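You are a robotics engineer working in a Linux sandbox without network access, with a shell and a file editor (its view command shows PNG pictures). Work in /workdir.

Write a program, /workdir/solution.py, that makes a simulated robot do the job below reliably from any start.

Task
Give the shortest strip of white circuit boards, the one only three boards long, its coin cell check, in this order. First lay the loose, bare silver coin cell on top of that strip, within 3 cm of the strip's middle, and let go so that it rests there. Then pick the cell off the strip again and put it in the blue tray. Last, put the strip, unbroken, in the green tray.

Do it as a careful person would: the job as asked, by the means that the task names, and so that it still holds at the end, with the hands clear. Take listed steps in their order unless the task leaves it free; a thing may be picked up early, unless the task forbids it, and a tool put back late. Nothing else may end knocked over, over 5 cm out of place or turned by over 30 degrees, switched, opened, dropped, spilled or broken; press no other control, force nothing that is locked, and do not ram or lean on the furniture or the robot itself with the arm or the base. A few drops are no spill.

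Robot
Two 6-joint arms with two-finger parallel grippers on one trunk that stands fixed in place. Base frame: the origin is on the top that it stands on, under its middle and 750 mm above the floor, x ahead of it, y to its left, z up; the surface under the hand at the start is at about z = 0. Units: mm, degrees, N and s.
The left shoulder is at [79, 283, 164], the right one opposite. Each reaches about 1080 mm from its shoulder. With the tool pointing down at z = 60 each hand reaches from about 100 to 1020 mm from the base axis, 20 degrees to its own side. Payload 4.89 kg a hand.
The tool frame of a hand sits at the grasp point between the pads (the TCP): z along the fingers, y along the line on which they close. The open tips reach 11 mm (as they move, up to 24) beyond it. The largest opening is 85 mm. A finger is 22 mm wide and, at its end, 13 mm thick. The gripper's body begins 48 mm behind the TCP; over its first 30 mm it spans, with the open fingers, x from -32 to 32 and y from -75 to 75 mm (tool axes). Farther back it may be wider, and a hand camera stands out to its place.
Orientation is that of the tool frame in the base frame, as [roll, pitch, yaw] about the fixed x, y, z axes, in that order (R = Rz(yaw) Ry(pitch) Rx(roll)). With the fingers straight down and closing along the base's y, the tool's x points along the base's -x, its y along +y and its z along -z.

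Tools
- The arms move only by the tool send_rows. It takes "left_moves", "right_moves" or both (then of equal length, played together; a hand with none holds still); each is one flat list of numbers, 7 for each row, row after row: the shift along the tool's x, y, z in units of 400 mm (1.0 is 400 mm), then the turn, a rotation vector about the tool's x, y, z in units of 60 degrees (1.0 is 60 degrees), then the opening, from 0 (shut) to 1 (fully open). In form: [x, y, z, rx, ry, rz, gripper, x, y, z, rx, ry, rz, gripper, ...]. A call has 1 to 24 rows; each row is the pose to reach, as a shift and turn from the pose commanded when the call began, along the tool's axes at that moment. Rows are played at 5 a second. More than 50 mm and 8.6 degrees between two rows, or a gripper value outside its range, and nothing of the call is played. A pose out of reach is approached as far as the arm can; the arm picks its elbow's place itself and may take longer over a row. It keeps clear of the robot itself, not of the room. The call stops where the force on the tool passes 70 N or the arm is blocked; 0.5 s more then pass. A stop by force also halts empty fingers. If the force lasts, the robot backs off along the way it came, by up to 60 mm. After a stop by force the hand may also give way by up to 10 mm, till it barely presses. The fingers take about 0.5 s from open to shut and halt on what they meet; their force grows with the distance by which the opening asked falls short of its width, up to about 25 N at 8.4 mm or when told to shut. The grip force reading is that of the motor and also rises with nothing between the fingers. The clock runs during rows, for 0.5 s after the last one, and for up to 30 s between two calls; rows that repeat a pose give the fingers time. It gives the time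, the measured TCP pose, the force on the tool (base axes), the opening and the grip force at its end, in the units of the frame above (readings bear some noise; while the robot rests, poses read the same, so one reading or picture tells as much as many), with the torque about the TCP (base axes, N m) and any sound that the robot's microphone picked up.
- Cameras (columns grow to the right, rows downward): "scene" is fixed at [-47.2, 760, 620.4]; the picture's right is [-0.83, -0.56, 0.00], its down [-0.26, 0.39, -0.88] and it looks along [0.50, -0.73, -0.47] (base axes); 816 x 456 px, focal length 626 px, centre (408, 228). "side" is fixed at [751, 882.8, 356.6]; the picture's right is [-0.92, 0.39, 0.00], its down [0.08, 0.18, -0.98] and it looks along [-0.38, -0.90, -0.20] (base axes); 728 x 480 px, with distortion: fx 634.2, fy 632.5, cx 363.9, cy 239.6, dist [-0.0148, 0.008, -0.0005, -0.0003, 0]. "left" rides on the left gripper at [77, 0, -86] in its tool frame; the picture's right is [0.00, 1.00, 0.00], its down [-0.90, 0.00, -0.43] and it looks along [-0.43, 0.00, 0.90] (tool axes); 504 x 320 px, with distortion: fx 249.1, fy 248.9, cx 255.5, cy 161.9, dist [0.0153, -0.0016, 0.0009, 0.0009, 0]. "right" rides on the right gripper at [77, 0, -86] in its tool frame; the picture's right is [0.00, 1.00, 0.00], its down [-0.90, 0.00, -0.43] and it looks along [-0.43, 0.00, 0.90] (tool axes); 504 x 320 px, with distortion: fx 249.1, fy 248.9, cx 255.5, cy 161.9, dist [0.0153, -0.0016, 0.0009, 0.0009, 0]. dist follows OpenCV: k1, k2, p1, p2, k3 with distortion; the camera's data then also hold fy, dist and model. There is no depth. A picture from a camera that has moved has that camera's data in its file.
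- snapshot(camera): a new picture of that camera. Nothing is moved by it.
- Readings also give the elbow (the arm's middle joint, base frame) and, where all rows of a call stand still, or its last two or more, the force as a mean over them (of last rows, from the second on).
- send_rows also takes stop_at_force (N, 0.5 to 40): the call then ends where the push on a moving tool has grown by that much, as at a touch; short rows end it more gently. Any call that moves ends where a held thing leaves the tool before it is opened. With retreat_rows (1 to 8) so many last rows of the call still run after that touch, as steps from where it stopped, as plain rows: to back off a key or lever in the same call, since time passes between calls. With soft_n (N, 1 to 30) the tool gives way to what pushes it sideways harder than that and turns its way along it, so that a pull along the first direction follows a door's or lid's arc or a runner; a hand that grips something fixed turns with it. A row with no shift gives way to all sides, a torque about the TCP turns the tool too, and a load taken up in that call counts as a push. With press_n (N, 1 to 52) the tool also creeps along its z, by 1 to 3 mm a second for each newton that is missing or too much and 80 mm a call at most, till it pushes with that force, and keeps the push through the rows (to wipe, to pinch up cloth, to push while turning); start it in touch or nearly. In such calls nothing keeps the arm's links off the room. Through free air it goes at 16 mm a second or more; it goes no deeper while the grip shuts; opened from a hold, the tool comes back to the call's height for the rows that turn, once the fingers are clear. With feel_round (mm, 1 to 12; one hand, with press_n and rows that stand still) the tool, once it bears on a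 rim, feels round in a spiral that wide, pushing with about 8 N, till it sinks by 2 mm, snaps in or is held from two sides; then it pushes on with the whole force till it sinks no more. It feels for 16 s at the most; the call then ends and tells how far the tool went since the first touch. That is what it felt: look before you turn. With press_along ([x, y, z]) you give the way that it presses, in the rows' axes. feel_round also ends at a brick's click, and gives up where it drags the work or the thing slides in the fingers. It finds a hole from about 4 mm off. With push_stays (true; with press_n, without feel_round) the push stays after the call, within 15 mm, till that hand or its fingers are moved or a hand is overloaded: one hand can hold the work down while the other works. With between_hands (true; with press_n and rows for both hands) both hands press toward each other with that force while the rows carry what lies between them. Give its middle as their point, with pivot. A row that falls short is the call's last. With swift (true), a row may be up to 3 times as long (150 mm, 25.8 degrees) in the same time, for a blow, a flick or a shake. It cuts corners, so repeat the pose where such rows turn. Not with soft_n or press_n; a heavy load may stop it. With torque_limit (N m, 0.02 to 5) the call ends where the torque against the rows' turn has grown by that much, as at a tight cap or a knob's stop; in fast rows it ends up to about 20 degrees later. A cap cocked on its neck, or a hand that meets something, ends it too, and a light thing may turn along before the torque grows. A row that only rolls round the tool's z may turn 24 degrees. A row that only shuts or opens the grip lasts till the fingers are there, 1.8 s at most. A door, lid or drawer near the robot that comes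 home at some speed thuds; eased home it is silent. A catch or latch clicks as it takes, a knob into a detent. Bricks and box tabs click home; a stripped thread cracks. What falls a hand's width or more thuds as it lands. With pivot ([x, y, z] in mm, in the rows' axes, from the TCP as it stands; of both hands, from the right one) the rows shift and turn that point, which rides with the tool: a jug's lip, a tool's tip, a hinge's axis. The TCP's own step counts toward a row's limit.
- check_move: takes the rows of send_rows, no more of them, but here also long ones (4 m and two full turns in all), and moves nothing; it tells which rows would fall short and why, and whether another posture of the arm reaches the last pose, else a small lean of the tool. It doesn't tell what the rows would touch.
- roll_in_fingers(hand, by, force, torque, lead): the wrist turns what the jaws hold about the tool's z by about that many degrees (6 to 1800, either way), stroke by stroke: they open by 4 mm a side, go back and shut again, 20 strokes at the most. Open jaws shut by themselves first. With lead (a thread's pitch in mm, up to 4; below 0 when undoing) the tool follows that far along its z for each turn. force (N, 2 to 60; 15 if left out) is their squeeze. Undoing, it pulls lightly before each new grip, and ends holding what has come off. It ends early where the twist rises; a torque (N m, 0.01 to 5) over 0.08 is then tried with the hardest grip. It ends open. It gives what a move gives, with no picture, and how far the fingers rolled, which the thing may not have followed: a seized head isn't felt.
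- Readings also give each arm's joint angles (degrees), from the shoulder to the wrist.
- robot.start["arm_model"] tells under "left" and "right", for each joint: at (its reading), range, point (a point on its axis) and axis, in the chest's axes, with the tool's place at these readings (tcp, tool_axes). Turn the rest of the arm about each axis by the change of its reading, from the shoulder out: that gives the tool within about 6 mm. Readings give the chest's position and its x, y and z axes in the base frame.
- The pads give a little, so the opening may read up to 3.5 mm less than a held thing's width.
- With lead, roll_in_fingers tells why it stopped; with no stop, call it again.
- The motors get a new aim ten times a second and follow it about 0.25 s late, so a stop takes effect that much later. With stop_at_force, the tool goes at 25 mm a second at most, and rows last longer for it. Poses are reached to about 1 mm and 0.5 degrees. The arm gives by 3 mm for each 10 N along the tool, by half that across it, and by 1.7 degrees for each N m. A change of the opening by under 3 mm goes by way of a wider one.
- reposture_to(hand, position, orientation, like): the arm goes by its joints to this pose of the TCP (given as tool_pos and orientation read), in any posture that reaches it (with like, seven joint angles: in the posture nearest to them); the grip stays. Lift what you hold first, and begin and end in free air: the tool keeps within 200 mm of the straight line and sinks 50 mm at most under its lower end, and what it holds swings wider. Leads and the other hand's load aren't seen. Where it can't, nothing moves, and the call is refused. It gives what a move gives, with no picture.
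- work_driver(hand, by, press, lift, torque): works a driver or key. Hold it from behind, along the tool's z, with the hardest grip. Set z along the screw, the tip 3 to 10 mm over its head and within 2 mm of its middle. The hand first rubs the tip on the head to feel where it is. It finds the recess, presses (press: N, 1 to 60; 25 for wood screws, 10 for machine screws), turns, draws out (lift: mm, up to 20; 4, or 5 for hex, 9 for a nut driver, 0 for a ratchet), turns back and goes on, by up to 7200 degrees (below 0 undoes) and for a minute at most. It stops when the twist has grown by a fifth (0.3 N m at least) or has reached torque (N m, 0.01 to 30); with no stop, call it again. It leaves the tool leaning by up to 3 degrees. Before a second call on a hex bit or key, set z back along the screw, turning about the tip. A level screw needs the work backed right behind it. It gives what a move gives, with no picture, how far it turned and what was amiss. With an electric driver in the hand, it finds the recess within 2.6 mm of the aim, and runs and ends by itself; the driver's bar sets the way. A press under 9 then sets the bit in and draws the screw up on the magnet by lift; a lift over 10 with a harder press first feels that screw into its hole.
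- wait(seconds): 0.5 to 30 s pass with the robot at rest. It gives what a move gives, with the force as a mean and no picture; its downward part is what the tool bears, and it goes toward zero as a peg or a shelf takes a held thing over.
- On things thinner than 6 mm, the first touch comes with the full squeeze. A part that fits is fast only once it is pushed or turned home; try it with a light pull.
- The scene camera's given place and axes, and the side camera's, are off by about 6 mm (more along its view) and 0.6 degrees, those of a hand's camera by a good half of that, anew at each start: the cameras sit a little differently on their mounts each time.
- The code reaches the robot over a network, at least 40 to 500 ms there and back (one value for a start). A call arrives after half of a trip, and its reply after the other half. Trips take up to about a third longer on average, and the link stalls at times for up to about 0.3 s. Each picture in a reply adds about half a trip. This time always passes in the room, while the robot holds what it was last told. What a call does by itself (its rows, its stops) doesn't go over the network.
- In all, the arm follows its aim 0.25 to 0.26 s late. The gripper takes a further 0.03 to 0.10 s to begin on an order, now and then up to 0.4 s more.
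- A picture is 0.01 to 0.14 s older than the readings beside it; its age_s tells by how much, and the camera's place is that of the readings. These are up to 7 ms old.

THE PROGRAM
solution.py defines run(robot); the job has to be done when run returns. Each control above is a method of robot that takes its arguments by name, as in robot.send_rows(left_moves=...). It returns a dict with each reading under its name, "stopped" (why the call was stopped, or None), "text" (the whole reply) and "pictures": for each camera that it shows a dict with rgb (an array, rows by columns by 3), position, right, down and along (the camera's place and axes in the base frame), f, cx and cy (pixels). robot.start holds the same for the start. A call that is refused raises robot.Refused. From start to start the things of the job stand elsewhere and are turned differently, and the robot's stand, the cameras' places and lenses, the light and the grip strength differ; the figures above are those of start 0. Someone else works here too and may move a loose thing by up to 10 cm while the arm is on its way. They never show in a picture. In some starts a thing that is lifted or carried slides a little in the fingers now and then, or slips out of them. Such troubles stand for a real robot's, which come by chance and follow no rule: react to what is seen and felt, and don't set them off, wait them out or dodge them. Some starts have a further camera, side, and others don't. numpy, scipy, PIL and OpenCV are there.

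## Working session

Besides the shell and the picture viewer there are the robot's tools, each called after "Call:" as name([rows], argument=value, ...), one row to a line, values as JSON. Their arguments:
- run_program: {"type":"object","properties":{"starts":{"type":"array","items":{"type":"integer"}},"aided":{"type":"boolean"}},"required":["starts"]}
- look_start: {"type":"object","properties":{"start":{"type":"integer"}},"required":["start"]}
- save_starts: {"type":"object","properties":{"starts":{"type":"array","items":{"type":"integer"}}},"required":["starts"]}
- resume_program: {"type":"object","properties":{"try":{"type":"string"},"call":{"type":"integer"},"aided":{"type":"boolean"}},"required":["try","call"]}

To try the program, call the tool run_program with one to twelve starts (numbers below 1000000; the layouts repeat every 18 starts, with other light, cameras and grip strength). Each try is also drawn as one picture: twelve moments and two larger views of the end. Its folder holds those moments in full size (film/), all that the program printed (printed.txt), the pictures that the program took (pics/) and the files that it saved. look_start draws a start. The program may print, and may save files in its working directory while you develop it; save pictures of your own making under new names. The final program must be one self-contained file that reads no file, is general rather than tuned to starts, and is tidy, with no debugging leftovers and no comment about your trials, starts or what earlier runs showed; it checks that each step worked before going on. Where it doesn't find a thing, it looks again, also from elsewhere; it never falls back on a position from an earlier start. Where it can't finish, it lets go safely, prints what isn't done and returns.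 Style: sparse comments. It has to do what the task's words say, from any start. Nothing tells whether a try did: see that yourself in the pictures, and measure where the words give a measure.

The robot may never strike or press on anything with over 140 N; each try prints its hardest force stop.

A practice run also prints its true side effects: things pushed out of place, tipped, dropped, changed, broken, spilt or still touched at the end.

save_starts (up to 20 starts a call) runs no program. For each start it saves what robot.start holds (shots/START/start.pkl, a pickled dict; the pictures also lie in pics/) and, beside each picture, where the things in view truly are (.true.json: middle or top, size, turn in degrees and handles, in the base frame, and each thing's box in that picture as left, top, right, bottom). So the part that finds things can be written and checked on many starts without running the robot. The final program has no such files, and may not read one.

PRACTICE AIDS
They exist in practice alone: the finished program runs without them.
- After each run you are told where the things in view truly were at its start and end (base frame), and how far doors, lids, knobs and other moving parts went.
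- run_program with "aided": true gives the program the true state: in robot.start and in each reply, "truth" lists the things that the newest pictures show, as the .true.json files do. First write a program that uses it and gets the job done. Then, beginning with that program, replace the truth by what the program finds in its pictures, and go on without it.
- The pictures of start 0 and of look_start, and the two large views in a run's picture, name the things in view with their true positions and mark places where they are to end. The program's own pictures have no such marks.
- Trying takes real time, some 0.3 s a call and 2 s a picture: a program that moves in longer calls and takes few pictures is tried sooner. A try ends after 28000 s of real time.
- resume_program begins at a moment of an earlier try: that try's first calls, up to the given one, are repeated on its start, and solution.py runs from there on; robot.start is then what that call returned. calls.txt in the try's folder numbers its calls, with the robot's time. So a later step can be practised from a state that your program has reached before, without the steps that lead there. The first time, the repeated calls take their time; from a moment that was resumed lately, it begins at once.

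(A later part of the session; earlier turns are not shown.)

```bash
cd /workdir; cat solution.py | sed -n 1,480p
```

```text
"""Coin cell check: the cell onto the three-board strip, the cell into the blue tray,
the strip into the green tray. Lengths are mm and angles degrees, in the base frame."""
from collections import namedtuple
from itertools import chain, product

import cv2
import numpy as np
from scipy import ndimage as ndi
from scipy.spatial.transform import Rotation

CELL_RADIUS, CELL_HEIGHT = 10.0, 3.2
STRIP_WIDTH, STRIP_LENGTH, STRIP_HEIGHT = 34.0, 63.0, 6.0
TRAY_WIDTH, TRAY_LENGTH, TRAY_HEIGHT, TRAY_FLOOR = 110.0, 150.0, 35.0, 4.0
WORK_MIDDLE, WORK_HALF = (490.0, 0.0), (380.0, 560.0)

# A thing's width lies along its yaw, its length across it.
Place = namedtuple('Place', 'xy yaw score')


class Trouble(Exception):
    pass


def turned(points, yaw):
    c, s = np.cos(np.radians(yaw)), np.sin(np.radians(yaw))
    return np.asarray(points, float) @ np.array([[c, s], [-s, c]])


def inside(place, xy, width, length):
    local = np.abs(turned(np.asarray(xy) - place.xy, -place.yaw))
    return (local[..., 0] <= width / 2) & (local[..., 1] <= length / 2)


def distance(a, b):
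    return float(np.linalg.norm(np.asarray(a)[:2] - np.asarray(b)[:2]))


def reach(opening):
    """How far the finger tips stand beyond the TCP."""
    return np.sqrt(57.15 ** 2 - (opening / 2 - 5.7) ** 2) - 32.9


def finger_boxes(opening):
    """Pad and link of the finger on the tool's +y side, as ranges in x, y and z."""
    y, tip = opening / 2, reach(opening)
    return [((-11, 11), (y, y + 13), (tip - 38, tip)),
            ((-16, 16), (y, y + 33), (tip - 66, tip - 38))]


# ---------------------------------------------------------------- pictures

def disc(radius):
    return cv2.getStructuringElement(cv2.MORPH_ELLIPSE, (2 * radius + 1,) * 2)


def table_grid(middle, half, step, z):
    nx, ny = (np.broadcast_to(half, 2) / step).astype(int)
    x, y = np.meshgrid(np.arange(-nx, nx + 1), np.arange(-ny, ny + 1), indexing='ij')
    return np.dstack([middle[0] + x * step, middle[1] + y * step, np.full(x.shape, z)]).astype(np.float32)


def edge_at(profile):
    step = np.maximum(np.diff(profile), 0) ** 2
    return (step * (np.arange(len(step)) + 0.5)).sum() / (step.sum() + 1e-9)


class Lens:
    """A hand camera's white level and mounting error, from pictures taken with open fingers."""
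    PAD_DEPTH, TIP_DEPTH, TIP_DROP = 122.0, 117.0, 20.0

    def __init__(self, pictures, opening):
        stack = np.array([p['rgb'] for p in pictures], np.float32)
        pixels = stack[:, ::4, ::4].reshape(-1, 3)
        low, high = np.percentile(pixels.sum(1), [65, 90])
        self.white = np.median(pixels[(pixels.sum(1) >= low) & (pixels.sum(1) <= high)], 0)
        self.shift = np.zeros(3)
        brightest, p = stack.mean(3).max(0), pictures[0]
        try:
            (u0, v0), (u1, v1) = self.pad_marks(brightest), self.pad_marks(brightest[:, ::-1])
        except (IndexError, ValueError):
            return
        u1 = brightest.shape[1] - u1
        back = p['f'] * opening / (u1 - u0) - self.PAD_DEPTH
        shift = np.array([(p['cx'] - (u0 + u1) / 2) * (self.PAD_DEPTH + back) / p['f'],
                          self.TIP_DROP - ((v0 + v1) / 2 - p['cy']) * (self.TIP_DEPTH + back) / p['f'],
                          -back])
        if abs(v0 - v1) < 4 and np.linalg.norm(shift) < 15:
            self.shift = shift

    @staticmethod
    def pad_marks(picture):
        """Innermost column and top row of the pad in the picture's left half."""
        part = picture[170:280, 100:230]
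        dark, light = np.percentile(part, [10, 75])
        labels, _ = ndi.label(ndi.binary_opening(part < dark + 0.25 * (light - dark)))
        pad = labels == np.bincount(labels[labels > 0]).argmax()
        top = np.flatnonzero(pad.sum(1) >= 3)[0]
        corner = np.flatnonzero(pad[top + 1])[-1]
        inner = np.flatnonzero(pad[:top + 40].any(0))[-1]
        row = int(np.flatnonzero(pad[:, inner - 1]).mean())
        return (96.5 + inner + edge_at(part[row - 3:row + 4, inner - 4:inner + 7].mean(0)),
                161.5 + top + edge_at(-part[top - 9:top + 4, corner - 9:corner - 2].mean(1)))


class View:
    """A hand camera's picture, scaled so that the table top is white."""

    def __init__(self, picture, lens, tcp, turn, opening, load_length=0.0):
        self.rgb = np.asarray(picture['rgb'], np.float32) / lens.white
        self.axes = np.array([picture['right'], picture['down'], picture['along']], np.float32)
        self.position = (picture['position'] + lens.shift @ self.axes).astype(np.float32)
        self.focal = np.float32([picture['f'], picture.get('fy', picture['f'])])
        self.centre = np.float32([picture['cx'], picture['cy']]) - 0.5
        self.dist = [float(k) for k in picture.get('dist', np.zeros(5))]
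        fingers = np.zeros(self.rgb.shape[:2], np.uint8)
        boxes, tip = finger_boxes(opening), reach(opening)
        if load_length:
            boxes.append(((-load_length / 2 - 3, load_length / 2 + 3), (0, opening / 2), (tip - 10, tip)))
        for side in (-1, 1):
            for xs, ys, zs in boxes:
                corners = tcp + turn.apply([(x, side * y, z) for x in xs for y in ys for z in zs])
                cv2.fillConvexPoly(fingers, cv2.convexHull(self.project(corners).astype(np.int32)), 1)
        self.open = 1 - cv2.dilate(fingers, disc(6)).astype(np.float32)

    def project(self, points):
        q = (np.asarray(points, np.float32) - self.position) @ self.axes.T
        depth = np.maximum(q[..., 2], 1)
        x, y = np.clip(q[..., 0] / depth, -2, 2), np.clip(q[..., 1] / depth, -2, 2)
        k1, k2, p1, p2, k3 = self.dist
        r2 = x * x + y * y
        k = 1 + r2 * (k1 + r2 * (k2 + r2 * k3))
        return np.stack([x * k + 2 * p1 * x * y + p2 * (r2 + 2 * x * x),
                         y * k + 2 * p2 * x * y + p1 * (r2 + 2 * y * y)], -1) * self.focal + self.centre

    def sample(self, grid, image=None):
        """The picture at the grid's points, and which of them it shows."""
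        uv = self.project(grid)
        values = cv2.remap(self.rgb if image is None else image, uv, None, cv2.INTER_LINEAR,
                           borderMode=cv2.BORDER_REPLICATE)
        return values, cv2.remap(self.open, uv, None, cv2.INTER_LINEAR) > 0.99


def tint(rgb, colour):
    own, others = (2, [0, 1]) if colour == 'blue' else (1, [0, 2])
    return (rgb[..., own] - rgb[..., others].max(-1)) / (rgb[..., own] + 0.1) > 0.15


def coloured(rgb):
    return tint(rgb, 'blue') | tint(rgb, 'green')


def blur(image, sigma):
    return cv2.GaussianBlur(image, (0, 0), sigma)


def slopes(rgb, step):
    return np.gradient(blur(rgb, 0.6 / step), step, axis=(0, 1))


def offsets(half, step):
    n = int(half / step)
    return np.stack(np.mgrid[-n:n + 1, -n:n + 1], -1) * step


def mean_under(image, weights):
    return cv2.filter2D(image, -1, (weights / np.abs(weights).sum()).astype(np.float32))


def best_two(maps):
    """Mean of the two best views at each point; -1 stands for not seen."""
    ranked = np.sort(maps, 0)
    if len(maps) == 1:
        return ranked[0]
    return np.where(ranked[-2] > -1, (ranked[-1] + ranked[-2]) / 2, ranked[-1] - 0.1)


def peaks(score, grid, least, count, apart):
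    score, found = score.copy(), []
    while len(found) < count and score.max() > least:
        at = np.unravel_index(score.argmax(), score.shape)
        found.append((grid[at][:2].astype(float), float(score[at]), at))
        score[np.linalg.norm(grid[..., :2] - grid[at][:2], axis=-1) < apart] = -1
    return found


# ---------------------------------------------------------------- finding things

def sectors(step, half, count, sharpness):
    """Distance and direction of the points around a middle, and soft wedges that share them out."""
    spots = offsets(half, step)
    radius, angle = np.linalg.norm(spots, axis=-1), np.arctan2(spots[..., 1], spots[..., 0])
    ways = np.arange(count) * 2 * np.pi / count
    return radius, angle, [np.maximum(np.cos(angle - way), 0) ** sharpness for way in ways]


def edge_energy(image, step):
    return sum(slope ** 2 for slope in slopes(image, step))


def rim_arcs(rgb, step, faint=0.01):
    """How well each sixth of a 20 mm circle lies on an edge."""
    gx, gy = slopes(rgb, step)
    energy = (gx * gx + gy * gy).mean(2) + faint ** 2
    straight, slanted = (gx * gx - gy * gy).mean(2) / energy, (2 * gx * gy).mean(2) / energy
    radius, angle, wedges = sectors(step, 13, 6, 2)
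    arcs = []
    for wedge in wedges:
        arc = np.exp(-0.5 * ((radius - CELL_RADIUS) / 0.7) ** 2) * wedge
        arc /= arc.sum()
        arcs.append(cv2.filter2D(straight, -1, arc * np.cos(2 * angle))
                    + cv2.filter2D(slanted, -1, arc * np.sin(2 * angle)))
    return np.array(arcs)


def sharp_arcs(rgb, step):
    """The same without soft edges, such as those of shadows."""
    return rim_arcs(rgb - blur(rgb, 1.5 / step), step, 0.02)


def cell_score(view, grid, step):
    """High on a plain silver disc on open ground; a cell holder has a slot, and board on two sides."""
    rgb, seen = view.sample(grid)
    grey, hue, arcs = rgb.mean(2), coloured(rgb), rim_arcs(rgb, step)
    radius, _, wedges = sectors(step, 20, 8, 4)
    red = edge_energy(rgb[..., 0].copy(), step)
    busy = red / (red + 0.04 ** 2) + boardness(rgb, step) / 2
    sides = [mean_under(busy, wedge * (radius > 13.5) * (radius < 19)) for wedge in wedges]
    odd = ((grey < 0.33) & ~hue) | (rgb[..., 0] > 2 * rgb[..., 2])
    level = mean_under(grey, radius < 7.5) + 0.05
    slot = mean_under(np.sqrt(edge_energy(rgb, step).mean(2)), radius < 5) / level
    brown = mean_under(rgb[..., 0] - rgb[..., 2], radius < 7.5) / level
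    odd = mean_under(np.float32(odd), (radius > 9) & (radius < 14))
    faults = (np.minimum(sides[:4], sides[4:]).max(0) + 2 * mean_under(np.float32(hue), radius < 7.5)
              + 2.2 * np.maximum(slot - 0.04, 0) + 2 * np.maximum(brown - 0.09, 0)
              + 2 * np.maximum(0.35 - level, 0) + np.maximum(odd - 0.3, 0))
    score = 0.4 * (arcs.min(0) + arcs.mean(0)) + 0.9 * sharp_arcs(rgb, step).mean(0) - faults
    seen = mean_under(np.float32(seen), radius < 12) > 0.99
    return np.where(seen, np.maximum(score, -0.9), -1).astype(np.float32)


def find_rim(view, middle, half, z):
    step = 0.5
    grid = table_grid(middle, half + 15, step, z)
    rgb, _ = view.sample(grid)
    arcs = sharp_arcs(rgb / np.median(rgb), step)
    score = np.where(np.linalg.norm(grid[..., :2] - middle, axis=-1) < half, (arcs.mean(0) + arcs.min(0)) / 2, -1)
    return [Place(xy, 0.0, value) for xy, value, _ in peaks(score, grid, 0.19, 1, 15)]


def find_cells(views, middle, half, z, least):
    step = 0.5 if np.max(half) < 100 else 1.25
    grid = table_grid(middle, np.add(half, 20), step, z)
    maps = [cell_score(view, grid, step) for view in views]
    if len(maps) > 1:
        maps = [cv2.dilate(m, disc(1)) for m in maps]
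    score = best_two(maps)
    score[(np.abs(grid[..., :2] - middle[:2]) > half).any(-1)] = -1
    return [Place(xy, 0.0, value) for xy, value, _ in peaks(score, grid, least, 5, 15)]


def boardness(rgb, step):
    """Near 1 on circuit boards: they are speckled, never brown like stains, and greenish unless they glare."""
    rgb = blur(rgb, 0.6 / step)
    grey = rgb.mean(2)
    ground = blur(grey, 1.8 / step)
    rough = blur(np.minimum(np.abs(grey - ground) / (ground + 0.05), 0.04), 1.5 / step)
    soft = blur(rgb, 1.0 / step)
    green = (soft[..., 1] - soft[..., 0]) / (soft[..., 1] + 0.01)
    boards = np.interp(rough, (0.01, 0.022), (0, 1)) * np.interp(green, (-0.025, 0.0, 0.03), (0, 0.65, 1))
    return np.where((ground < 0.25) | coloured(rgb), 0, boards).astype(np.float32)


def find_cell_on(view, strip, z):
    """On the strip the cell shows as a round gap in the boards."""
    step = 0.5
    grid = table_grid(strip.xy, 55, step, z)
    rgb, seen = view.sample(grid)
    boards = boardness(rgb, step)
    shown = (seen & inside(strip, grid[..., :2], STRIP_WIDTH - 2, STRIP_LENGTH - 2)).astype(np.float32)
    radius = np.linalg.norm(offsets(15, step), axis=-1)
    within, beyond = (mean_under(boards * shown, part) / np.maximum(mean_under(shown, part), 0.2)
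                      for part in (radius < CELL_RADIUS - 1, (radius > CELL_RADIUS + 1) & (radius < 15)))
    score = np.where(mean_under(shown, radius < CELL_RADIUS) > 0.5, beyond - within, -1)
    return [Place(xy, 0.0, value) for xy, value, _ in peaks(score, grid, 0.5, 1, 15)]


def glints_in_blue(view, tray):
    """A cell on its edge shows only as a glint amid the tray's colour."""
    grid = table_grid(tray.xy, 100, 1.0, TRAY_HEIGHT)
    rgb, seen = view.sample(grid)
    blue = tint(rgb, 'blue')
    glint = ndi.binary_fill_holes(blue) & ~blue & seen & (rgb.mean(2) > 0.3)
    return (glint & inside(tray, grid[..., :2], TRAY_WIDTH - 6, TRAY_LENGTH - 6)).sum() > 15


def find_strips(views, middle, half, z, least):
    """Boards that make up a 34 x 63 mm rectangle and go on at none of their sides.
    Along its middle there may be metal instead: the cell, or the holders if it has turned over."""
    step, turn = (1.0, 2) if np.max(half) < 100 else (2.0, 10)
    grid = table_grid(middle, np.add(half, 45), step, z)
    marks, filled, count = np.zeros((3, *grid.shape[:2]), np.float32)
    for view in views:
        rgb, seen = view.sample(grid)
        boards = boardness(rgb, step)
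        metal = np.interp(np.abs(rgb.mean(2) - 1), (0.15, 0.3), (0, 0.9)) * ~coloured(rgb)
        marks += boards * seen
        filled += np.maximum(boards, metal) * seen
        count += seen
    marks, filled = marks / np.maximum(count, 1), filled / np.maximum(count, 1)
    around = np.maximum(marks, np.float32(count == 0) / 2)
    scores, yaws = [], np.arange(-90, 90, turn)
    for yaw in yaws:
        across, along = np.moveaxis(turned(offsets(50, step), -yaw), -1, 0)
        wide, long = np.abs(across) - STRIP_WIDTH / 2, np.abs(along) - STRIP_LENGTH / 2
        thirds = [(wide < 0) & (np.abs(along - k * STRIP_LENGTH / 3) < STRIP_LENGTH / 6) for k in (-1, 0, 1)]
        boards = [np.minimum(mean_under(marks, third & (wide > -7)), mean_under(filled, third)) for third in thirds]
        sides = [mean_under(around, (wide > 0) & (wide < 9) & (long < 0) & (across * k > 0)) for k in (-1, 1)]
        sides += [mean_under(around, (long > 0) & (long < 9) & (wide < 0) & (along * k > 0)) for k in (-1, 1)]
        scores.append((np.mean(boards, 0) + np.minimum(boards[0], boards[2])
                       - np.mean(sides, 0) - np.max(sides, 0)) / 2)
    score, best = np.max(scores, 0), np.argmax(scores, 0)
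    score[(np.abs(grid[..., :2] - middle[:2]) > half).any(-1)] = -1
    return [Place(xy, float(yaws[best[at]]), value) for xy, value, at in peaks(score, grid, least, 3, 40)]


def find_tray(views, colour):
    """The outline on which the views agree at the height of the rim."""
    step = 2.0
    grid = table_grid(WORK_MIDDLE, WORK_HALF, step, TRAY_HEIGHT)
    votes, count = np.zeros(grid.shape[:2]), np.zeros(grid.shape[:2])
    for view in views:
        rgb, seen = view.sample(grid)
        votes += seen & tint(rgb, colour)
        count += seen
    mask = cv2.morphologyEx((votes > 0.7 * count).astype(np.uint8), cv2.MORPH_OPEN, disc(1))
    best = None
    for outline in cv2.findContours(mask, cv2.RETR_EXTERNAL, cv2.CHAIN_APPROX_SIMPLE)[0]:
        xy, size, yaw = cv2.minAreaRect(grid[outline[:, 0, 1], outline[:, 0, 0], :2])
        misfit = abs(min(size) - TRAY_WIDTH) + abs(max(size) - TRAY_LENGTH)
        if misfit < 70 and (best is None or -misfit > best.score):
            best = Place(np.array(xy), yaw if size[0] < size[1] else yaw + 90, -misfit)
    return best


def clutter(view, grid):
    """Which points of a 1 mm grid are not bare, and which are seen. Edges are judged in red, where stains are faint."""
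    rgb, seen = view.sample(grid)
    red = rgb[..., 0].copy()
    sharp = np.sqrt(edge_energy(red, 1.0)) > 0.06 * (blur(red, 1.5) + 0.1)
    dark = (rgb.mean(2) < 0.4) & ~coloured(rgb)
    boards = cv2.erode(boardness(rgb, 1.0), disc(3)) > 0.5
    return seen & (sharp | dark | boards), seen


class TallThings:
    """The space that dark things such as the fan may fill: what no view sees through."""
    STEP, RISE, LEVELS = 4.0, 8.0, np.arange(28.0, 133.0, 8.0)

    def __init__(self):
        self.grid = np.concatenate([table_grid(WORK_MIDDLE, WORK_HALF, self.STEP, z) for z in self.LEVELS])
        self.dark = np.zeros(self.grid.shape[:2], np.int32)
        self.free = np.zeros(self.grid.shape[:2], np.int32)
        self.room = None

    def add(self, view):
        grey = np.where(coloured(view.rgb), 1, view.rgb.mean(2))
        black = cv2.morphologyEx((grey < 0.33).astype(np.uint8), cv2.MORPH_OPEN, disc(1))
        bulk = cv2.morphologyEx(cv2.dilate(black, disc(14)) & (grey < 0.6), cv2.MORPH_CLOSE, disc(6))
        holes, _ = ndi.label(bulk == 0)
        bulk |= (np.bincount(holes.ravel()) < 3000)[holes]
        values, seen = view.sample(self.grid, bulk.astype(np.float32))
        self.dark += seen & (values > 0.2)
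        self.free += seen & (values <= 0.2)
        self.room = None

    def filled(self):
        solid = (self.dark >= 2) & (self.free <= self.dark // 5)
        layers = np.logical_and.accumulate(solid.reshape(len(self.LEVELS), -1, solid.shape[1]), 0).sum(0)
        layers = cv2.morphologyEx(layers.astype(np.uint8), cv2.MORPH_CLOSE, disc(5))
        return layers > np.arange(len(self.LEVELS))[:, None, None]

    def heights(self, points):
        layers = self.filled().sum(0)
        index = (points[..., :2] - self.grid[0, 0, :2]) / self.STEP
        return ndi.map_coordinates(np.r_[0, self.LEVELS][layers], np.moveaxis(index, -1, 0), order=0, mode='nearest')

    def clearance(self, points):
        """Distance to the nearest tall thing; below 0 inside one."""
        if self.room is None:
            solid = np.pad(self.filled(), ((0, 5), (0, 0), (0, 0)))
            sizes = (self.RISE, self.STEP, self.STEP)
            self.room = (ndi.distance_transform_edt(~solid, sampling=sizes)
                         - ndi.distance_transform_edt(solid, sampling=sizes))
        index = ((points - self.grid[0, 0]) / (self.STEP, self.STEP, self.RISE))[..., [2, 0, 1]]
        return ndi.map_coordinates(self.room, np.moveaxis(index, -1, 0), order=1, mode='nearest')


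# ---------------------------------------------------------------- arms

def attitude(yaw, lean):
    """Fingers down, closing across the yaw; a lean tips the hand away from its camera's side."""
    return Rotation.from_euler('yz', [180 + lean, yaw], degrees=True)


def hand_points(opening):
    """Points on the fingers, body, camera and collar, from the middle between the tips, in tool axes."""
    boxes = finger_boxes(opening) + [((-18, 18), (0, max(56, opening / 2 + 33)), (-85, -42)),
                                     ((-32, 32), (0, 38), (-85, -48)), ((40, 100), (0, 15), (-125, -82))]
    points = [point for box in boxes for point in
              product(*[np.linspace(*span, 2 + int(np.ptp(span) / 18)) for span in box])]
    points += [(52 * np.cos(a), 52 * np.sin(a), z) for a in np.linspace(0, np.pi, 13) for z in (-83, -100)]
    points = np.array(points) - (0, 0, reach(opening))
    return np.vstack([points, points * (1, -1, 1)])


class Hand:
    """One arm. Its place is that of the point between the finger tips."""

    def __init__(self, robot, side):
        self.robot, self.side = robot, side
        self.sign = 1 if side == 'left' else -1
        self.base = np.array(robot.start['arm_model'][side]['point'][0][:2], float)
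        self.lens, self.yaw, self.order, self.load_length = None, 0.0, 85.0, 0.0
        self.read(robot.start)

    def read(self, reply):
        self.tcp = np.array(reply[self.side + '_tool_pos'], float)
        self.turn = Rotation.from_euler('xyz', reply[self.side + '_orientation'], degrees=True)
        self.opening = float(reply[self.side + '_grip_width'])
        self.tip = self.tcp + self.turn.apply([0, 0, reach(self.opening)])
        closing, along = self.turn.apply([[0, 1, 0], [0, 0, 1]])
        self.yaw += (np.degrees(np.arctan2(-closing[0], closing[1])) - self.yaw + 180) % 360 - 180
        self.lean = float(np.degrees(np.arcsin(-turned(along[:2], -self.yaw)[0])))
        return reply.get('stopped')

    def yaws(self, xy, yaws):
        """Those of the yaws, give or take a full turn, that the wrist reaches at this place."""
        way = np.asarray(xy)[:2] - self.base
        middle = np.degrees(np.arctan2(way[1], way[0]) + self.sign * np.arcsin(133 / max(np.hypot(*way), 200)))
        return [yaw + k for yaw in yaws for k in (-360, 0, 360) if abs(yaw + k - middle) <= 165]

    def play(self, rows, **options):
        moves = [float(value) for row in rows for value in row]
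        return self.read(self.robot.send_rows(**{self.side + '_moves': moves}, **options))

    def follow(self, stops, step=40.0, touch=None):
        """Goes through stops of x, y, z, yaw and lean in straight lines; returns why it stopped early, if it did."""
        goals = [np.r_[stop[:3] - attitude(*stop[3:]).apply([0, 0, reach(self.opening)]), stop[3:]] for stop in stops]
        for _ in range(12):
            poses, back = [np.r_[self.tcp, self.yaw, self.lean]], self.turn.inv()
            for goal in goals:
                way = goal - poses[-1]
                count = int(max(np.linalg.norm(way[:3]) / step, np.linalg.norm(way[3:]) / 7.5)) + 1
                poses.extend(np.linspace(poses[-1], goal, count + 1)[1:])
            poses, goals = poses[1:24], poses[24:]
            rows = [[*back.apply(pose[:3] - self.tcp) / 400,
                     *(back * attitude(*pose[3:])).as_rotvec(degrees=True) / 60, self.order / 85] for pose in poses]
            stopped = self.play(rows + rows[-1:], **({'stop_at_force': touch} if touch else {}))
            if stopped or not goals:
                return stopped
        return 'no headway'

    def move(self, tip, yaw=None, lean=None, **options):
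        stop = np.r_[tip, self.yaw if yaw is None else yaw, self.lean if lean is None else lean]
        return self.follow([stop], **options)

    def set_fingers(self, opening, steps=1):
        ramp = [*np.linspace(self.order, opening, steps + 1)[1:], opening, opening]
        self.order = opening
        self.play([[0] * 6 + [width / 85] for width in ramp])

    def picture(self):
        picture = self.robot.snapshot(camera=self.side)['pictures'][self.side]
        return picture, self.tcp, self.turn, self.opening, self.load_length

    def view(self):
        picture, *pose = self.picture()
        return View(picture, self.lens, *pose)
```

```bash
cd /workdir; cat solution.py | sed -n 480,960p
```

```text
# ---------------------------------------------------------------- the job

Load = namedtuple('Load', 'name width length gap')
Grasp = namedtuple('Grasp', 'yaw lean shift')
CELL = Load('cell', 2 * CELL_RADIUS, 2 * CELL_RADIUS, 33.0)
STRIP = Load('strip', STRIP_WIDTH, STRIP_LENGTH, 50.0)
STRIP_BY_ENDS = Load('strip', STRIP_LENGTH, STRIP_WIDTH, 79.0)
LOOK_Z, SAFE_Z, STRIP_HOVER, CELL_HOVER, HEADROOM = 150.0, 200.0, 55.0, 22.0, 10.0
TOUCH, SQUEEZE, LIGHT_SQUEEZE, TRIES = 3.0, 7.5, 5.5, 10
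SURE, DOUBTFUL = 0.5, 0.32
# The left hand's x, y and lean; the right hand mirrors them.
SURVEY_STOPS = [(610, 290, 0), (610, 90, 0), (540, 60, 25), (540, 260, 25),
                (560, 480, 25), (420, 480, 25), (380, 260, 25), (380, 70, 25)]
# Lean, shift along the pads and their cost. A leaning hand grips with the pads' low corners.
STANCES = [(0, 0, 0), (0, 4, 20), (0, -4, 20), (0, 7.5, 60), (0, -7.5, 60),
           (18, -8.5, 280), (-18, 8.5, 280), (30, -8, 450), (-30, 8, 450)]


def best(places):
    return max(places, key=lambda place: place.score, default=None)


class Job:
    def __init__(self, robot):
        self.hands = [Hand(robot, 'left'), Hand(robot, 'right')]
        self.hand, self.load, self.hold = self.hands[0], None, None
        self.tall = TallThings()
        self.cell, self.strip, self.trays = None, None, {}
        self.views, self.looks, self.blocked = [], [], []

    # -- getting about

    def rise(self, z):
        """Backs up along the fingers."""
        tip, along = self.hand.tip, self.hand.turn.apply([0, 0, 1])
        if tip[2] < z - 5:
            self.hand.move(tip + along * (z - tip[2]) / along[2], step=25)

    def fly(self, tip, yaw, lean=0.0):
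        """A move above everything on the bench."""
        self.rise(LOOK_Z)
        for _ in range(2):
            self.hand.move(np.asarray(tip, float), yaw, lean)
            if np.linalg.norm(self.hand.tip - tip) < 8:
                break

    def use(self, hand):
        if hand is not self.hand:
            self.fly([*(self.hand.base + (380, 60 * self.hand.sign)), 280], 0.0)
            self.hand = hand

    def use_nearest(self, *places):
        def stretch(hand):
            return max(distance(hand.base, xy) for xy in places)
        if not self.load and stretch(self.hand) > 810:
            self.use(min(self.hands, key=stretch))

    # -- looking

    def survey(self, offset=(0, 0), yaw=0.0):
        """Pictures of the bench; an empty hand hands over to the other for its half."""
        self.views = []
        for hand in [self.hand] if self.load else self.hands[::-1]:
            self.use(hand)
            if not self.load and hand.order < 85:
                self.rise(LOOK_Z)
                hand.set_fingers(85.0)
            shots = []
            for x, y, lean in SURVEY_STOPS:
                self.fly([x + offset[0], hand.sign * y + offset[1], 220], hand.sign * yaw, lean)
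                shots.append(hand.picture())
            hand.lens = hand.lens or Lens([shot[0] for shot in shots], hand.opening)
            self.views += [View(picture, hand.lens, *pose) for picture, *pose in shots]
        for view in self.views:
            self.tall.add(view)
        for colour in ('blue', 'green'):
            self.trays[colour] = find_tray(self.views, colour) or self.trays.get(colour)

    def surveys(self):
        """The newest survey's views, then new ones from more and more other places."""
        yield self.views
        for offset, yaw in (((0, 0), 0.0), ((-70, 40), 25.0), ((20, -50), -25.0)):
            self.survey(offset, yaw)
            yield self.views

    def look_at(self, xy, z=LOOK_Z, wanted=0.0):
        """A picture from above a place, from a side on which nothing tall hides it."""
        self.use_nearest(xy)

        def cost(yaw):
            sight = np.linspace(np.r_[xy, 0], np.r_[xy + turned((-57, 0), yaw), z + 110], 20)[3:10]
            return max(0, 22 - self.tall.clearance(sight).min()) + abs(yaw - wanted) / 15
        yaw = min(self.hand.yaws(xy, np.arange(-180, 180, 45)), key=cost)
        self.fly(np.r_[xy + turned((20, 0), yaw), z], yaw)
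        view = self.hand.view()
        self.tall.add(view)
        self.looks = self.looks[-2:] + [(xy, view)]
        return view

    def floor_at(self, xy):
        trays = filter(None, self.trays.values())
        return TRAY_FLOOR if any(inside(tray, xy, TRAY_WIDTH, TRAY_LENGTH) for tray in trays) else 0.0

    def on_strip(self, xy):
        return self.strip is not None and inside(self.strip, xy, STRIP_WIDTH, STRIP_LENGTH)

    def under_cell(self, xy):
        return self.floor_at(xy) + (STRIP_HEIGHT if self.on_strip(xy) else 0.0)

    def see_cell(self, view, xy, half):
        """Where the cell should be, its outline alone makes a doubtful find: it may mirror something dark."""
        z = self.under_cell(xy) + CELL_HEIGHT
        found = find_cells([view], xy, half, z, DOUBTFUL) if half > CELL_RADIUS else []
        if self.cell and distance(self.cell.xy, xy) < 15:
            found += [rim._replace(score=min(rim.score, DOUBTFUL)) for rim in find_rim(view, xy, min(half, 15), z)]
        found += [cell for cell in find_cell_on(view, self.strip, self.under_cell(self.strip.xy) + CELL_HEIGHT)
                  if distance(cell.xy, xy) < half]
        tray = self.trays['blue']
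        if not found and inside(tray, xy, TRAY_WIDTH, TRAY_LENGTH) and glints_in_blue(view, tray):
            return Place(tray.xy, 0.0, DOUBTFUL)
        return best(found)

    def see_strip(self, view, xy, half):
        return best(find_strips([view], xy, half, self.floor_at(xy) + STRIP_HEIGHT, 0.4))

    def confirm(self, see, xy, half):
        """Looks at a place, if need be from two sides, until the thing is seen well in the middle."""
        sides, finds = [0.0, -90.0 * self.hand.sign], []
        for _ in range(4):
            found = see(self.look_at(xy, wanted=sides[0]), xy, half)
            if found and distance(found.xy, xy) > 15:
                xy = found.xy
                finds.append(found._replace(score=min(found.score, DOUBTFUL)))
                continue
            finds += [found] if found else []
            sides.pop(0)
            if not sides or (found and found.score >= SURE):
                break
        return best(finds)

    def locate(self, name, last, see, find):
        """A doubtful find is taken only when a new survey shows nothing better."""
        finds = []
        for fresh, guesses in enumerate(chain([[last] if last else []], map(find, self.surveys()))):
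            for guess in guesses:
                found = self.confirm(see, guess.xy, 110 if guess is last or guess.score >= SURE else 30)
                if found and found.score >= SURE:
                    return found
                finds += [found] if found else []
            if finds and fresh >= 2:
                found = max(finds, key=lambda place: place.score - distance(place.xy, (last or place).xy) / 1000)
                self.look_at(found.xy)
                return found
        raise Trouble(f'the {name} is nowhere to be seen')

    def locate_cell(self):
        self.cell = self.locate('cell', self.cell, self.see_cell,
                                lambda views: find_cells(views, WORK_MIDDLE, WORK_HALF, CELL_HEIGHT, 0.25)[:3])

    def locate_strip(self):
        self.strip = self.locate('strip', self.strip, self.see_strip,
                                 lambda views: find_strips(views, WORK_MIDDLE, WORK_HALF, STRIP_HEIGHT, 0.35)[:2])

    def locate_tray(self, colour):
        found = self.trays.get(colour)
        for _ in range(2):
            found = found and find_tray([self.look_at(found.xy, 240)], colour)
            if found and found.score > -30:
                break
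        else:
            found = next(filter(None, (find_tray(views, colour) for views in self.surveys())), None)
        if not found:
            raise Trouble(f'the {colour} tray is nowhere to be seen')
        self.trays[colour] = found

    # -- choosing how to come down

    def low_things(self, xy):
        view = min(self.looks[::-1], key=lambda look: distance(look[0], xy) > 20)[1]
        grid = table_grid(xy, 70, 1.0, self.floor_at(xy) + 3)
        covered, points = clutter(view, grid)[0], grid[..., :2]
        for tray in filter(None, self.trays.values()):
            covered |= (inside(tray, points, TRAY_WIDTH, TRAY_LENGTH)
                        & ~inside(tray, points, TRAY_WIDTH - 14, TRAY_LENGTH - 14))
        points = points[covered]
        if self.on_strip(xy):
            return points[~inside(self.strip, points, STRIP_WIDTH + 12, STRIP_LENGTH + 12)]
        return points[np.linalg.norm(points - xy, axis=1) > CELL_RADIUS + 5]

    def crowding(self, tip, yaw, lean, opening, low=()):
        """How badly the hand would fit at this pose."""
        room = self.tall.clearance(tip + attitude(yaw, lean).apply(hand_points(opening)))
        cost = max(0, 20 - room.min()) ** 2 - 4 * room[room < 0].sum()
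        if len(low):
            beyond = np.abs(turned(low - tip[:2], -yaw)) - (11, opening / 2 + 13)
            cost += 3 * max(0, 9 - np.sort(beyond.max(1))[:6].mean()) ** 2
        for xy, grasp in self.blocked:
            if distance(xy, tip) < 15 and grasp.lean == lean:
                cost += (400 + cost) * np.exp(-(((yaw - grasp.yaw + 180) % 360 - 180) / 25) ** 2)
        return cost

    def plan(self, xy, z, load, yaws):
        """The grasp with the most room; the hand leans or stands off only where it has to."""
        low, options = self.low_things(xy), []
        for yaw, (lean, shift, cost) in product(self.hand.yaws(xy, yaws), STANCES):
            tip = np.r_[xy + turned((shift, 0), yaw), z + 11 * abs(np.sin(np.radians(lean)))]
            cost += self.crowding(tip, yaw, lean, load.gap, low) + abs(yaw) / 30
            options.append((cost, Grasp(yaw, lean, shift)))
        return min(options)

    def relief(self, middle, half):
        """How high things may stand around a place. What the last looks don't show bare counts as high as a tray."""
        grid = table_grid(middle, half, 1.0, 3.0)
        points = grid[..., :2]
        covered, seen = np.any([clutter(view, grid) for _, view in self.looks], 0)
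        patches, _ = ndi.label(covered)
        covered &= (np.bincount(patches.ravel()) > 40)[patches]
        heights = np.where(covered | ~seen, TRAY_HEIGHT, 0.0)
        heights[np.linalg.norm(points - self.cell.xy, axis=-1) < CELL_RADIUS + 6] = 0
        heights[inside(self.strip, points, STRIP_WIDTH + 14, STRIP_LENGTH + 14)] = STRIP_HEIGHT
        for tray in self.trays.values():
            heights[inside(tray, points, TRAY_WIDTH, TRAY_LENGTH)] = TRAY_HEIGHT
        return np.maximum(cv2.dilate(heights, disc(6)), cv2.dilate(self.tall.heights(grid), disc(10)))

    def route(self, xy, yaw):
        """The way with one bend that stays lowest, so that a slipping load neither bounces nor rolls off."""
        hand, load = self.hand, self.load
        middle, half = (hand.tip[:2] + xy) / 2, int(distance(hand.tip, xy) / 2) + 200
        relief = self.relief(middle, half)
        edges = [(x * load.length, y * load.width, 0) for x in np.linspace(-0.5, 0.5, 5) for y in (-0.5, 0.5)]
        points, yaws = np.vstack([hand_points(hand.opening), edges]), np.linspace(hand.yaw, yaw, 21)
        swept = np.array([attitude(turn, self.hold.lean).apply(points) for turn in yaws])
        options = []
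        for bend in middle + offsets(120, 15).reshape(-1, 2):
            way = np.vstack([np.linspace(hand.tip[:2], bend, 11), np.linspace(bend, xy, 11)[1:]])
            i, j = np.clip(swept[..., :2] + way[:, None] - middle + half, 0, 2 * half).astype(int).T
            z = ndi.maximum_filter1d((relief[i, j].T - swept[..., 2]).max(1), 3).clip(4) + HEADROOM
            cost = np.linalg.norm(np.diff(way, axis=0), axis=1) @ (z[1:] * z[:-1])
            options.append((cost, np.c_[way, z, yaws, np.full(len(z), self.hold.lean)]))
        return min(options, key=lambda option: option[0])[1]

    # -- taking and putting

    def holding(self):
        return -2.5 < self.hand.opening - self.load.width < 4

    def descend(self, xy, z, grasp):
        """Feels its way down till the fingers' lowest edge is at z; returns if it touched, and the height."""
        hand = self.hand
        corner = 11 * abs(np.sin(np.radians(grasp.lean)))
        tip = np.r_[xy + turned((grasp.shift, 0), grasp.yaw), z + corner]
        far = np.linalg.norm(tip - hand.tip) > 30
        stopped = hand.move(tip, grasp.yaw, grasp.lean, step=5.0 if far else 2.0, touch=TOUCH)
        return bool(stopped), hand.tip[2] - corner

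    def back_off(self, xy, grasp):
        self.blocked.append((xy, grasp))
        self.rise(LOOK_Z)
        return False

    def pick(self, load, place, floor, grasp, see):
        hand = self.hand
        aside = grasp.shift + LOOK_Z * np.tan(np.radians(grasp.lean))
        self.fly(np.r_[place.xy + turned((aside, 0), grasp.yaw), LOOK_Z], grasp.yaw, grasp.lean)
        hand.set_fingers(load.gap)
        if self.descend(place.xy, floor + (CELL_HOVER if load is CELL else STRIP_HOVER), grasp)[0]:
            return self.back_off(place.xy, grasp)
        now = see(hand.view(), place.xy, 8)
        if not now or distance(now.xy, place.xy) > 6:
            return self.back_off(place.xy, grasp)
        if self.descend(now.xy, floor + 10, grasp)[0]:
            return self.back_off(place.xy, grasp)
        z = self.descend(now.xy, floor - 6, grasp)[1]
        if z > floor + 2.5:
            return self.back_off(place.xy, grasp)
        # The tips come down as they shut. The thin cell needs them to stay on the surface.
        if load is not CELL:
            self.descend(now.xy, z + reach(load.width) - reach(load.gap), grasp)
        hand.set_fingers(load.width - (LIGHT_SQUEEZE if grasp.lean else SQUEEZE), steps=7)
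        self.load, self.hold, hand.load_length = load, grasp, load.length
        lifted = self.holding() and not hand.move(hand.tip + (0, 0, 4 if grasp.lean else 12), step=4.0)
        if lifted and self.holding():
            return True
        self.let_go()
        return False

    def let_go(self):
        self.hand.set_fingers(self.load.gap, steps=3)
        self.load, self.hand.load_length = None, 0.0
        self.hand.move(self.hand.tip + (0, 0, 15), step=5.0)
        self.rise(LOOK_Z)

    def lost(self):
        """Notes where the load left the fingers, if it has."""
        if self.holding():
            return False
        print(f'The {self.load.name} slipped out of the fingers.')
        setattr(self, self.load.name, Place(self.hand.tip[:2].copy(), self.hand.yaw + 90, 0.0))
        self.let_go()
        return True

    def carry(self, xy, yaw):
        """Ends high enough for a look at what lies below."""
        stops = self.route(xy, yaw)
        stops[-1, 2] = max(stops[-1, 2], CELL_HOVER + STRIP_HEIGHT)
        if self.hand.follow(stops, step=15.0, touch=TOUCH + 1) and self.holding():
            self.fly(np.r_[xy, LOOK_Z], yaw, self.hold.lean)
        return not self.lost()

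    def put(self, xy, floor, yaw):
        """Lets go only once the load bears on something at the height expected."""
        grasp = self.hold._replace(yaw=yaw)
        self.hand.move(np.r_[xy + turned((grasp.shift, 0), yaw), self.hand.tip[2]], step=10.0)
        if self.lost():
            return False
        touched, z = self.descend(xy, floor + 10, grasp)
        if not touched and self.holding():
            touched, z = self.descend(xy, floor - 6, grasp)
        if self.lost():
            return False
        if touched and -3 < z - floor < 4 + self.load.length / 4:
            self.let_go()
            return True
        if z > floor:
            self.blocked.append((xy, grasp))
        self.rise(STRIP_HOVER)
        return False

    def put_yaw(self, xy, z, yaws):
        def cost(yaw):
            tip = np.r_[xy + turned((self.hold.shift, 0), yaw), z]
            return abs(yaw - self.hand.yaw) / 15 + self.crowding(tip, yaw, self.hold.lean, self.load.gap)
        return min(self.hand.yaws(xy, yaws), key=cost)

    def draw_out(self, xy, floor):
        """A leaning grip is too poor for carrying: slides the cell to where an upright hand has room."""
        hand, start, low = self.hand, self.hand.tip, self.low_things(xy)

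        def cost(way):
            sliding = [self.crowding(start + way * k, hand.yaw, hand.lean, CELL.gap, low) for k in (0.5, 1)]
            return sum(sliding) + self.crowding(np.r_[xy, floor] + way, hand.yaw, 0, CELL.gap, low)
        way = min((np.r_[turned((32, 0), angle), 0] for angle in range(0, 360, 15)), key=cost)
        hand.move(start + way, step=4.0, touch=TOUCH)
        self.cell = self.cell._replace(xy=xy + (hand.tip - start)[:2])
        self.let_go()

    def pick_cell(self, bound_for):
        xy = self.cell.xy
        self.use_nearest(xy, bound_for)
        floor = self.under_cell(xy)
        yaws = self.strip.yaw + (np.array([0, 180]) if self.on_strip(xy) else np.arange(0, 360, 10))
        if not self.pick(CELL, self.cell, floor, self.plan(xy, floor, CELL, yaws)[1], self.see_cell):
            return False
        if self.hold.lean and not self.on_strip(xy):
            self.draw_out(xy, floor)
        return self.load is not None

    def pick_strip(self, bound_for):
        xy = self.strip.xy
        self.use_nearest(xy, bound_for)
        floor = self.floor_at(xy)
        cost, grasp = self.plan(xy, floor, STRIP, self.strip.yaw + np.array([-90, 90]))
        other_cost, other = self.plan(xy, floor, STRIP_BY_ENDS, self.strip.yaw + np.array([0, 180]))
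        if other_cost + 100 < cost:
            return self.pick(STRIP_BY_ENDS, self.strip, floor, other, self.see_strip)
        return self.pick(STRIP, self.strip, floor, grasp, self.see_strip)

    def lay_on_strip(self):
        """Looks for the strip once more on arrival, with the cell in hand."""
        for _ in range(5):
            yaw = self.put_yaw(self.strip.xy, STRIP_HEIGHT, self.strip.yaw + np.array([0, 180]))
            if not self.carry(self.strip.xy + turned((25, 0), yaw), yaw):
                return False
            now = self.see_strip(self.hand.view(), self.strip.xy, 12)
            if now and distance(now.xy, self.strip.xy) < 8 and abs((now.yaw - self.strip.yaw + 90) % 180 - 90) < 15:
                self.strip = best([self.strip, now])
                if self.put(self.strip.xy, self.under_cell(self.strip.xy), yaw):
                    self.cell = self.strip
                    return True
            else:
                self.locate_strip()
            if not self.load or self.lost():
                return False
        raise Trouble('the cell could not be laid on the strip')

    def put_in_tray(self, colour):
        """Looks on arrival whether the tray's floor is still below."""
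        for _ in range(5):
            tray, load = self.trays[colour], self.load
            yaw = self.put_yaw(tray.xy, TRAY_FLOOR, tray.yaw + np.arange(0, 360, 180 if load is STRIP_BY_ENDS else 90))
            if not self.carry(tray.xy + turned((20, 0), yaw), yaw):
                return
            grid = table_grid(tray.xy, 80, 3.0, 20)
            rgb, seen = self.hand.view().sample(grid)
            seen &= inside(tray, grid[..., :2], TRAY_WIDTH - 16, TRAY_LENGTH - 16)
            if seen.sum() > 100 and tint(rgb, colour)[seen].mean() > 0.85:
                if self.put(tray.xy, TRAY_FLOOR, yaw):
                    setattr(self, load.name, Place(tray.xy, yaw + 90, 0.0))
            else:
                self.locate_tray(colour)
            if not self.load or self.lost():
                return
        raise Trouble(f'the {self.load.name} could not be put in the {colour} tray')

    # -- the three steps, each repeated until a picture shows it done

    def in_tray(self, place, colour):
        if distance(place.xy, self.trays[colour].xy) < 100:
            self.locate_tray(colour)
        return inside(self.trays[colour], place.xy, TRAY_WIDTH - 10, TRAY_LENGTH - 10)

    def cell_onto_strip(self):
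        laid = False
        for attempts_left in range(TRIES, -1, -1):
            self.locate_strip()
            self.locate_cell()
            if laid and inside(self.strip, self.cell.xy, STRIP_WIDTH - 8, 44):
                return
            laid = attempts_left and self.pick_cell(self.strip.xy) and self.lay_on_strip()
        raise Trouble('the cell does not get onto the strip')

    def cell_into_tray(self):
        for _ in range(TRIES):
            if self.pick_cell(self.trays['blue'].xy):
                self.put_in_tray('blue')
            if distance(self.cell.xy, self.strip.xy) < 60:
                self.locate_strip()
            self.locate_cell()
            if self.in_tray(self.cell, 'blue'):
                return
        raise Trouble('the cell does not get into the blue tray')

    def strip_into_tray(self):
        self.locate_strip()
        for _ in range(TRIES):
            if self.pick_strip(self.trays['green'].xy):
                self.put_in_tray('green')
            self.locate_strip()
            if self.in_tray(self.strip, 'green'):
                return
        raise Trouble('the strip does not get into the green tray')

    def recheck_cell(self):
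        self.locate_cell()
        if not self.in_tray(self.cell, 'blue'):
            self.cell_into_tray()

    def prepare(self):
        self.survey()
        for colour in ('blue', 'green'):
            if not self.trays[colour]:
                self.locate_tray(colour)

    def stand_clear(self):
        if self.load:
            self.hand.move(np.r_[self.hand.tip[:2], 0.0], step=5.0, touch=TOUCH)
            self.let_go()
        self.rise(SAFE_Z)


def run(robot):
    job = Job(robot)
    steps = [('lay the cell on the strip', job.cell_onto_strip),
             ('put the cell in the blue tray', job.cell_into_tray),
             ('put the strip in the green tray', job.strip_into_tray),
             ('see that the cell is still in the blue tray', job.recheck_cell)]
    try:
        job.prepare()
        while steps:
            steps[0][1]()
            steps.pop(0)
        print('Done: the cell was laid on the strip and is in the blue tray; the strip is in the green tray.')
    except (Trouble, robot.Refused) as trouble:
        print(f'Stopped: {trouble}. Not done: ' + '; '.join(name for name, _ in steps) + '.')
    job.stand_clear()
```

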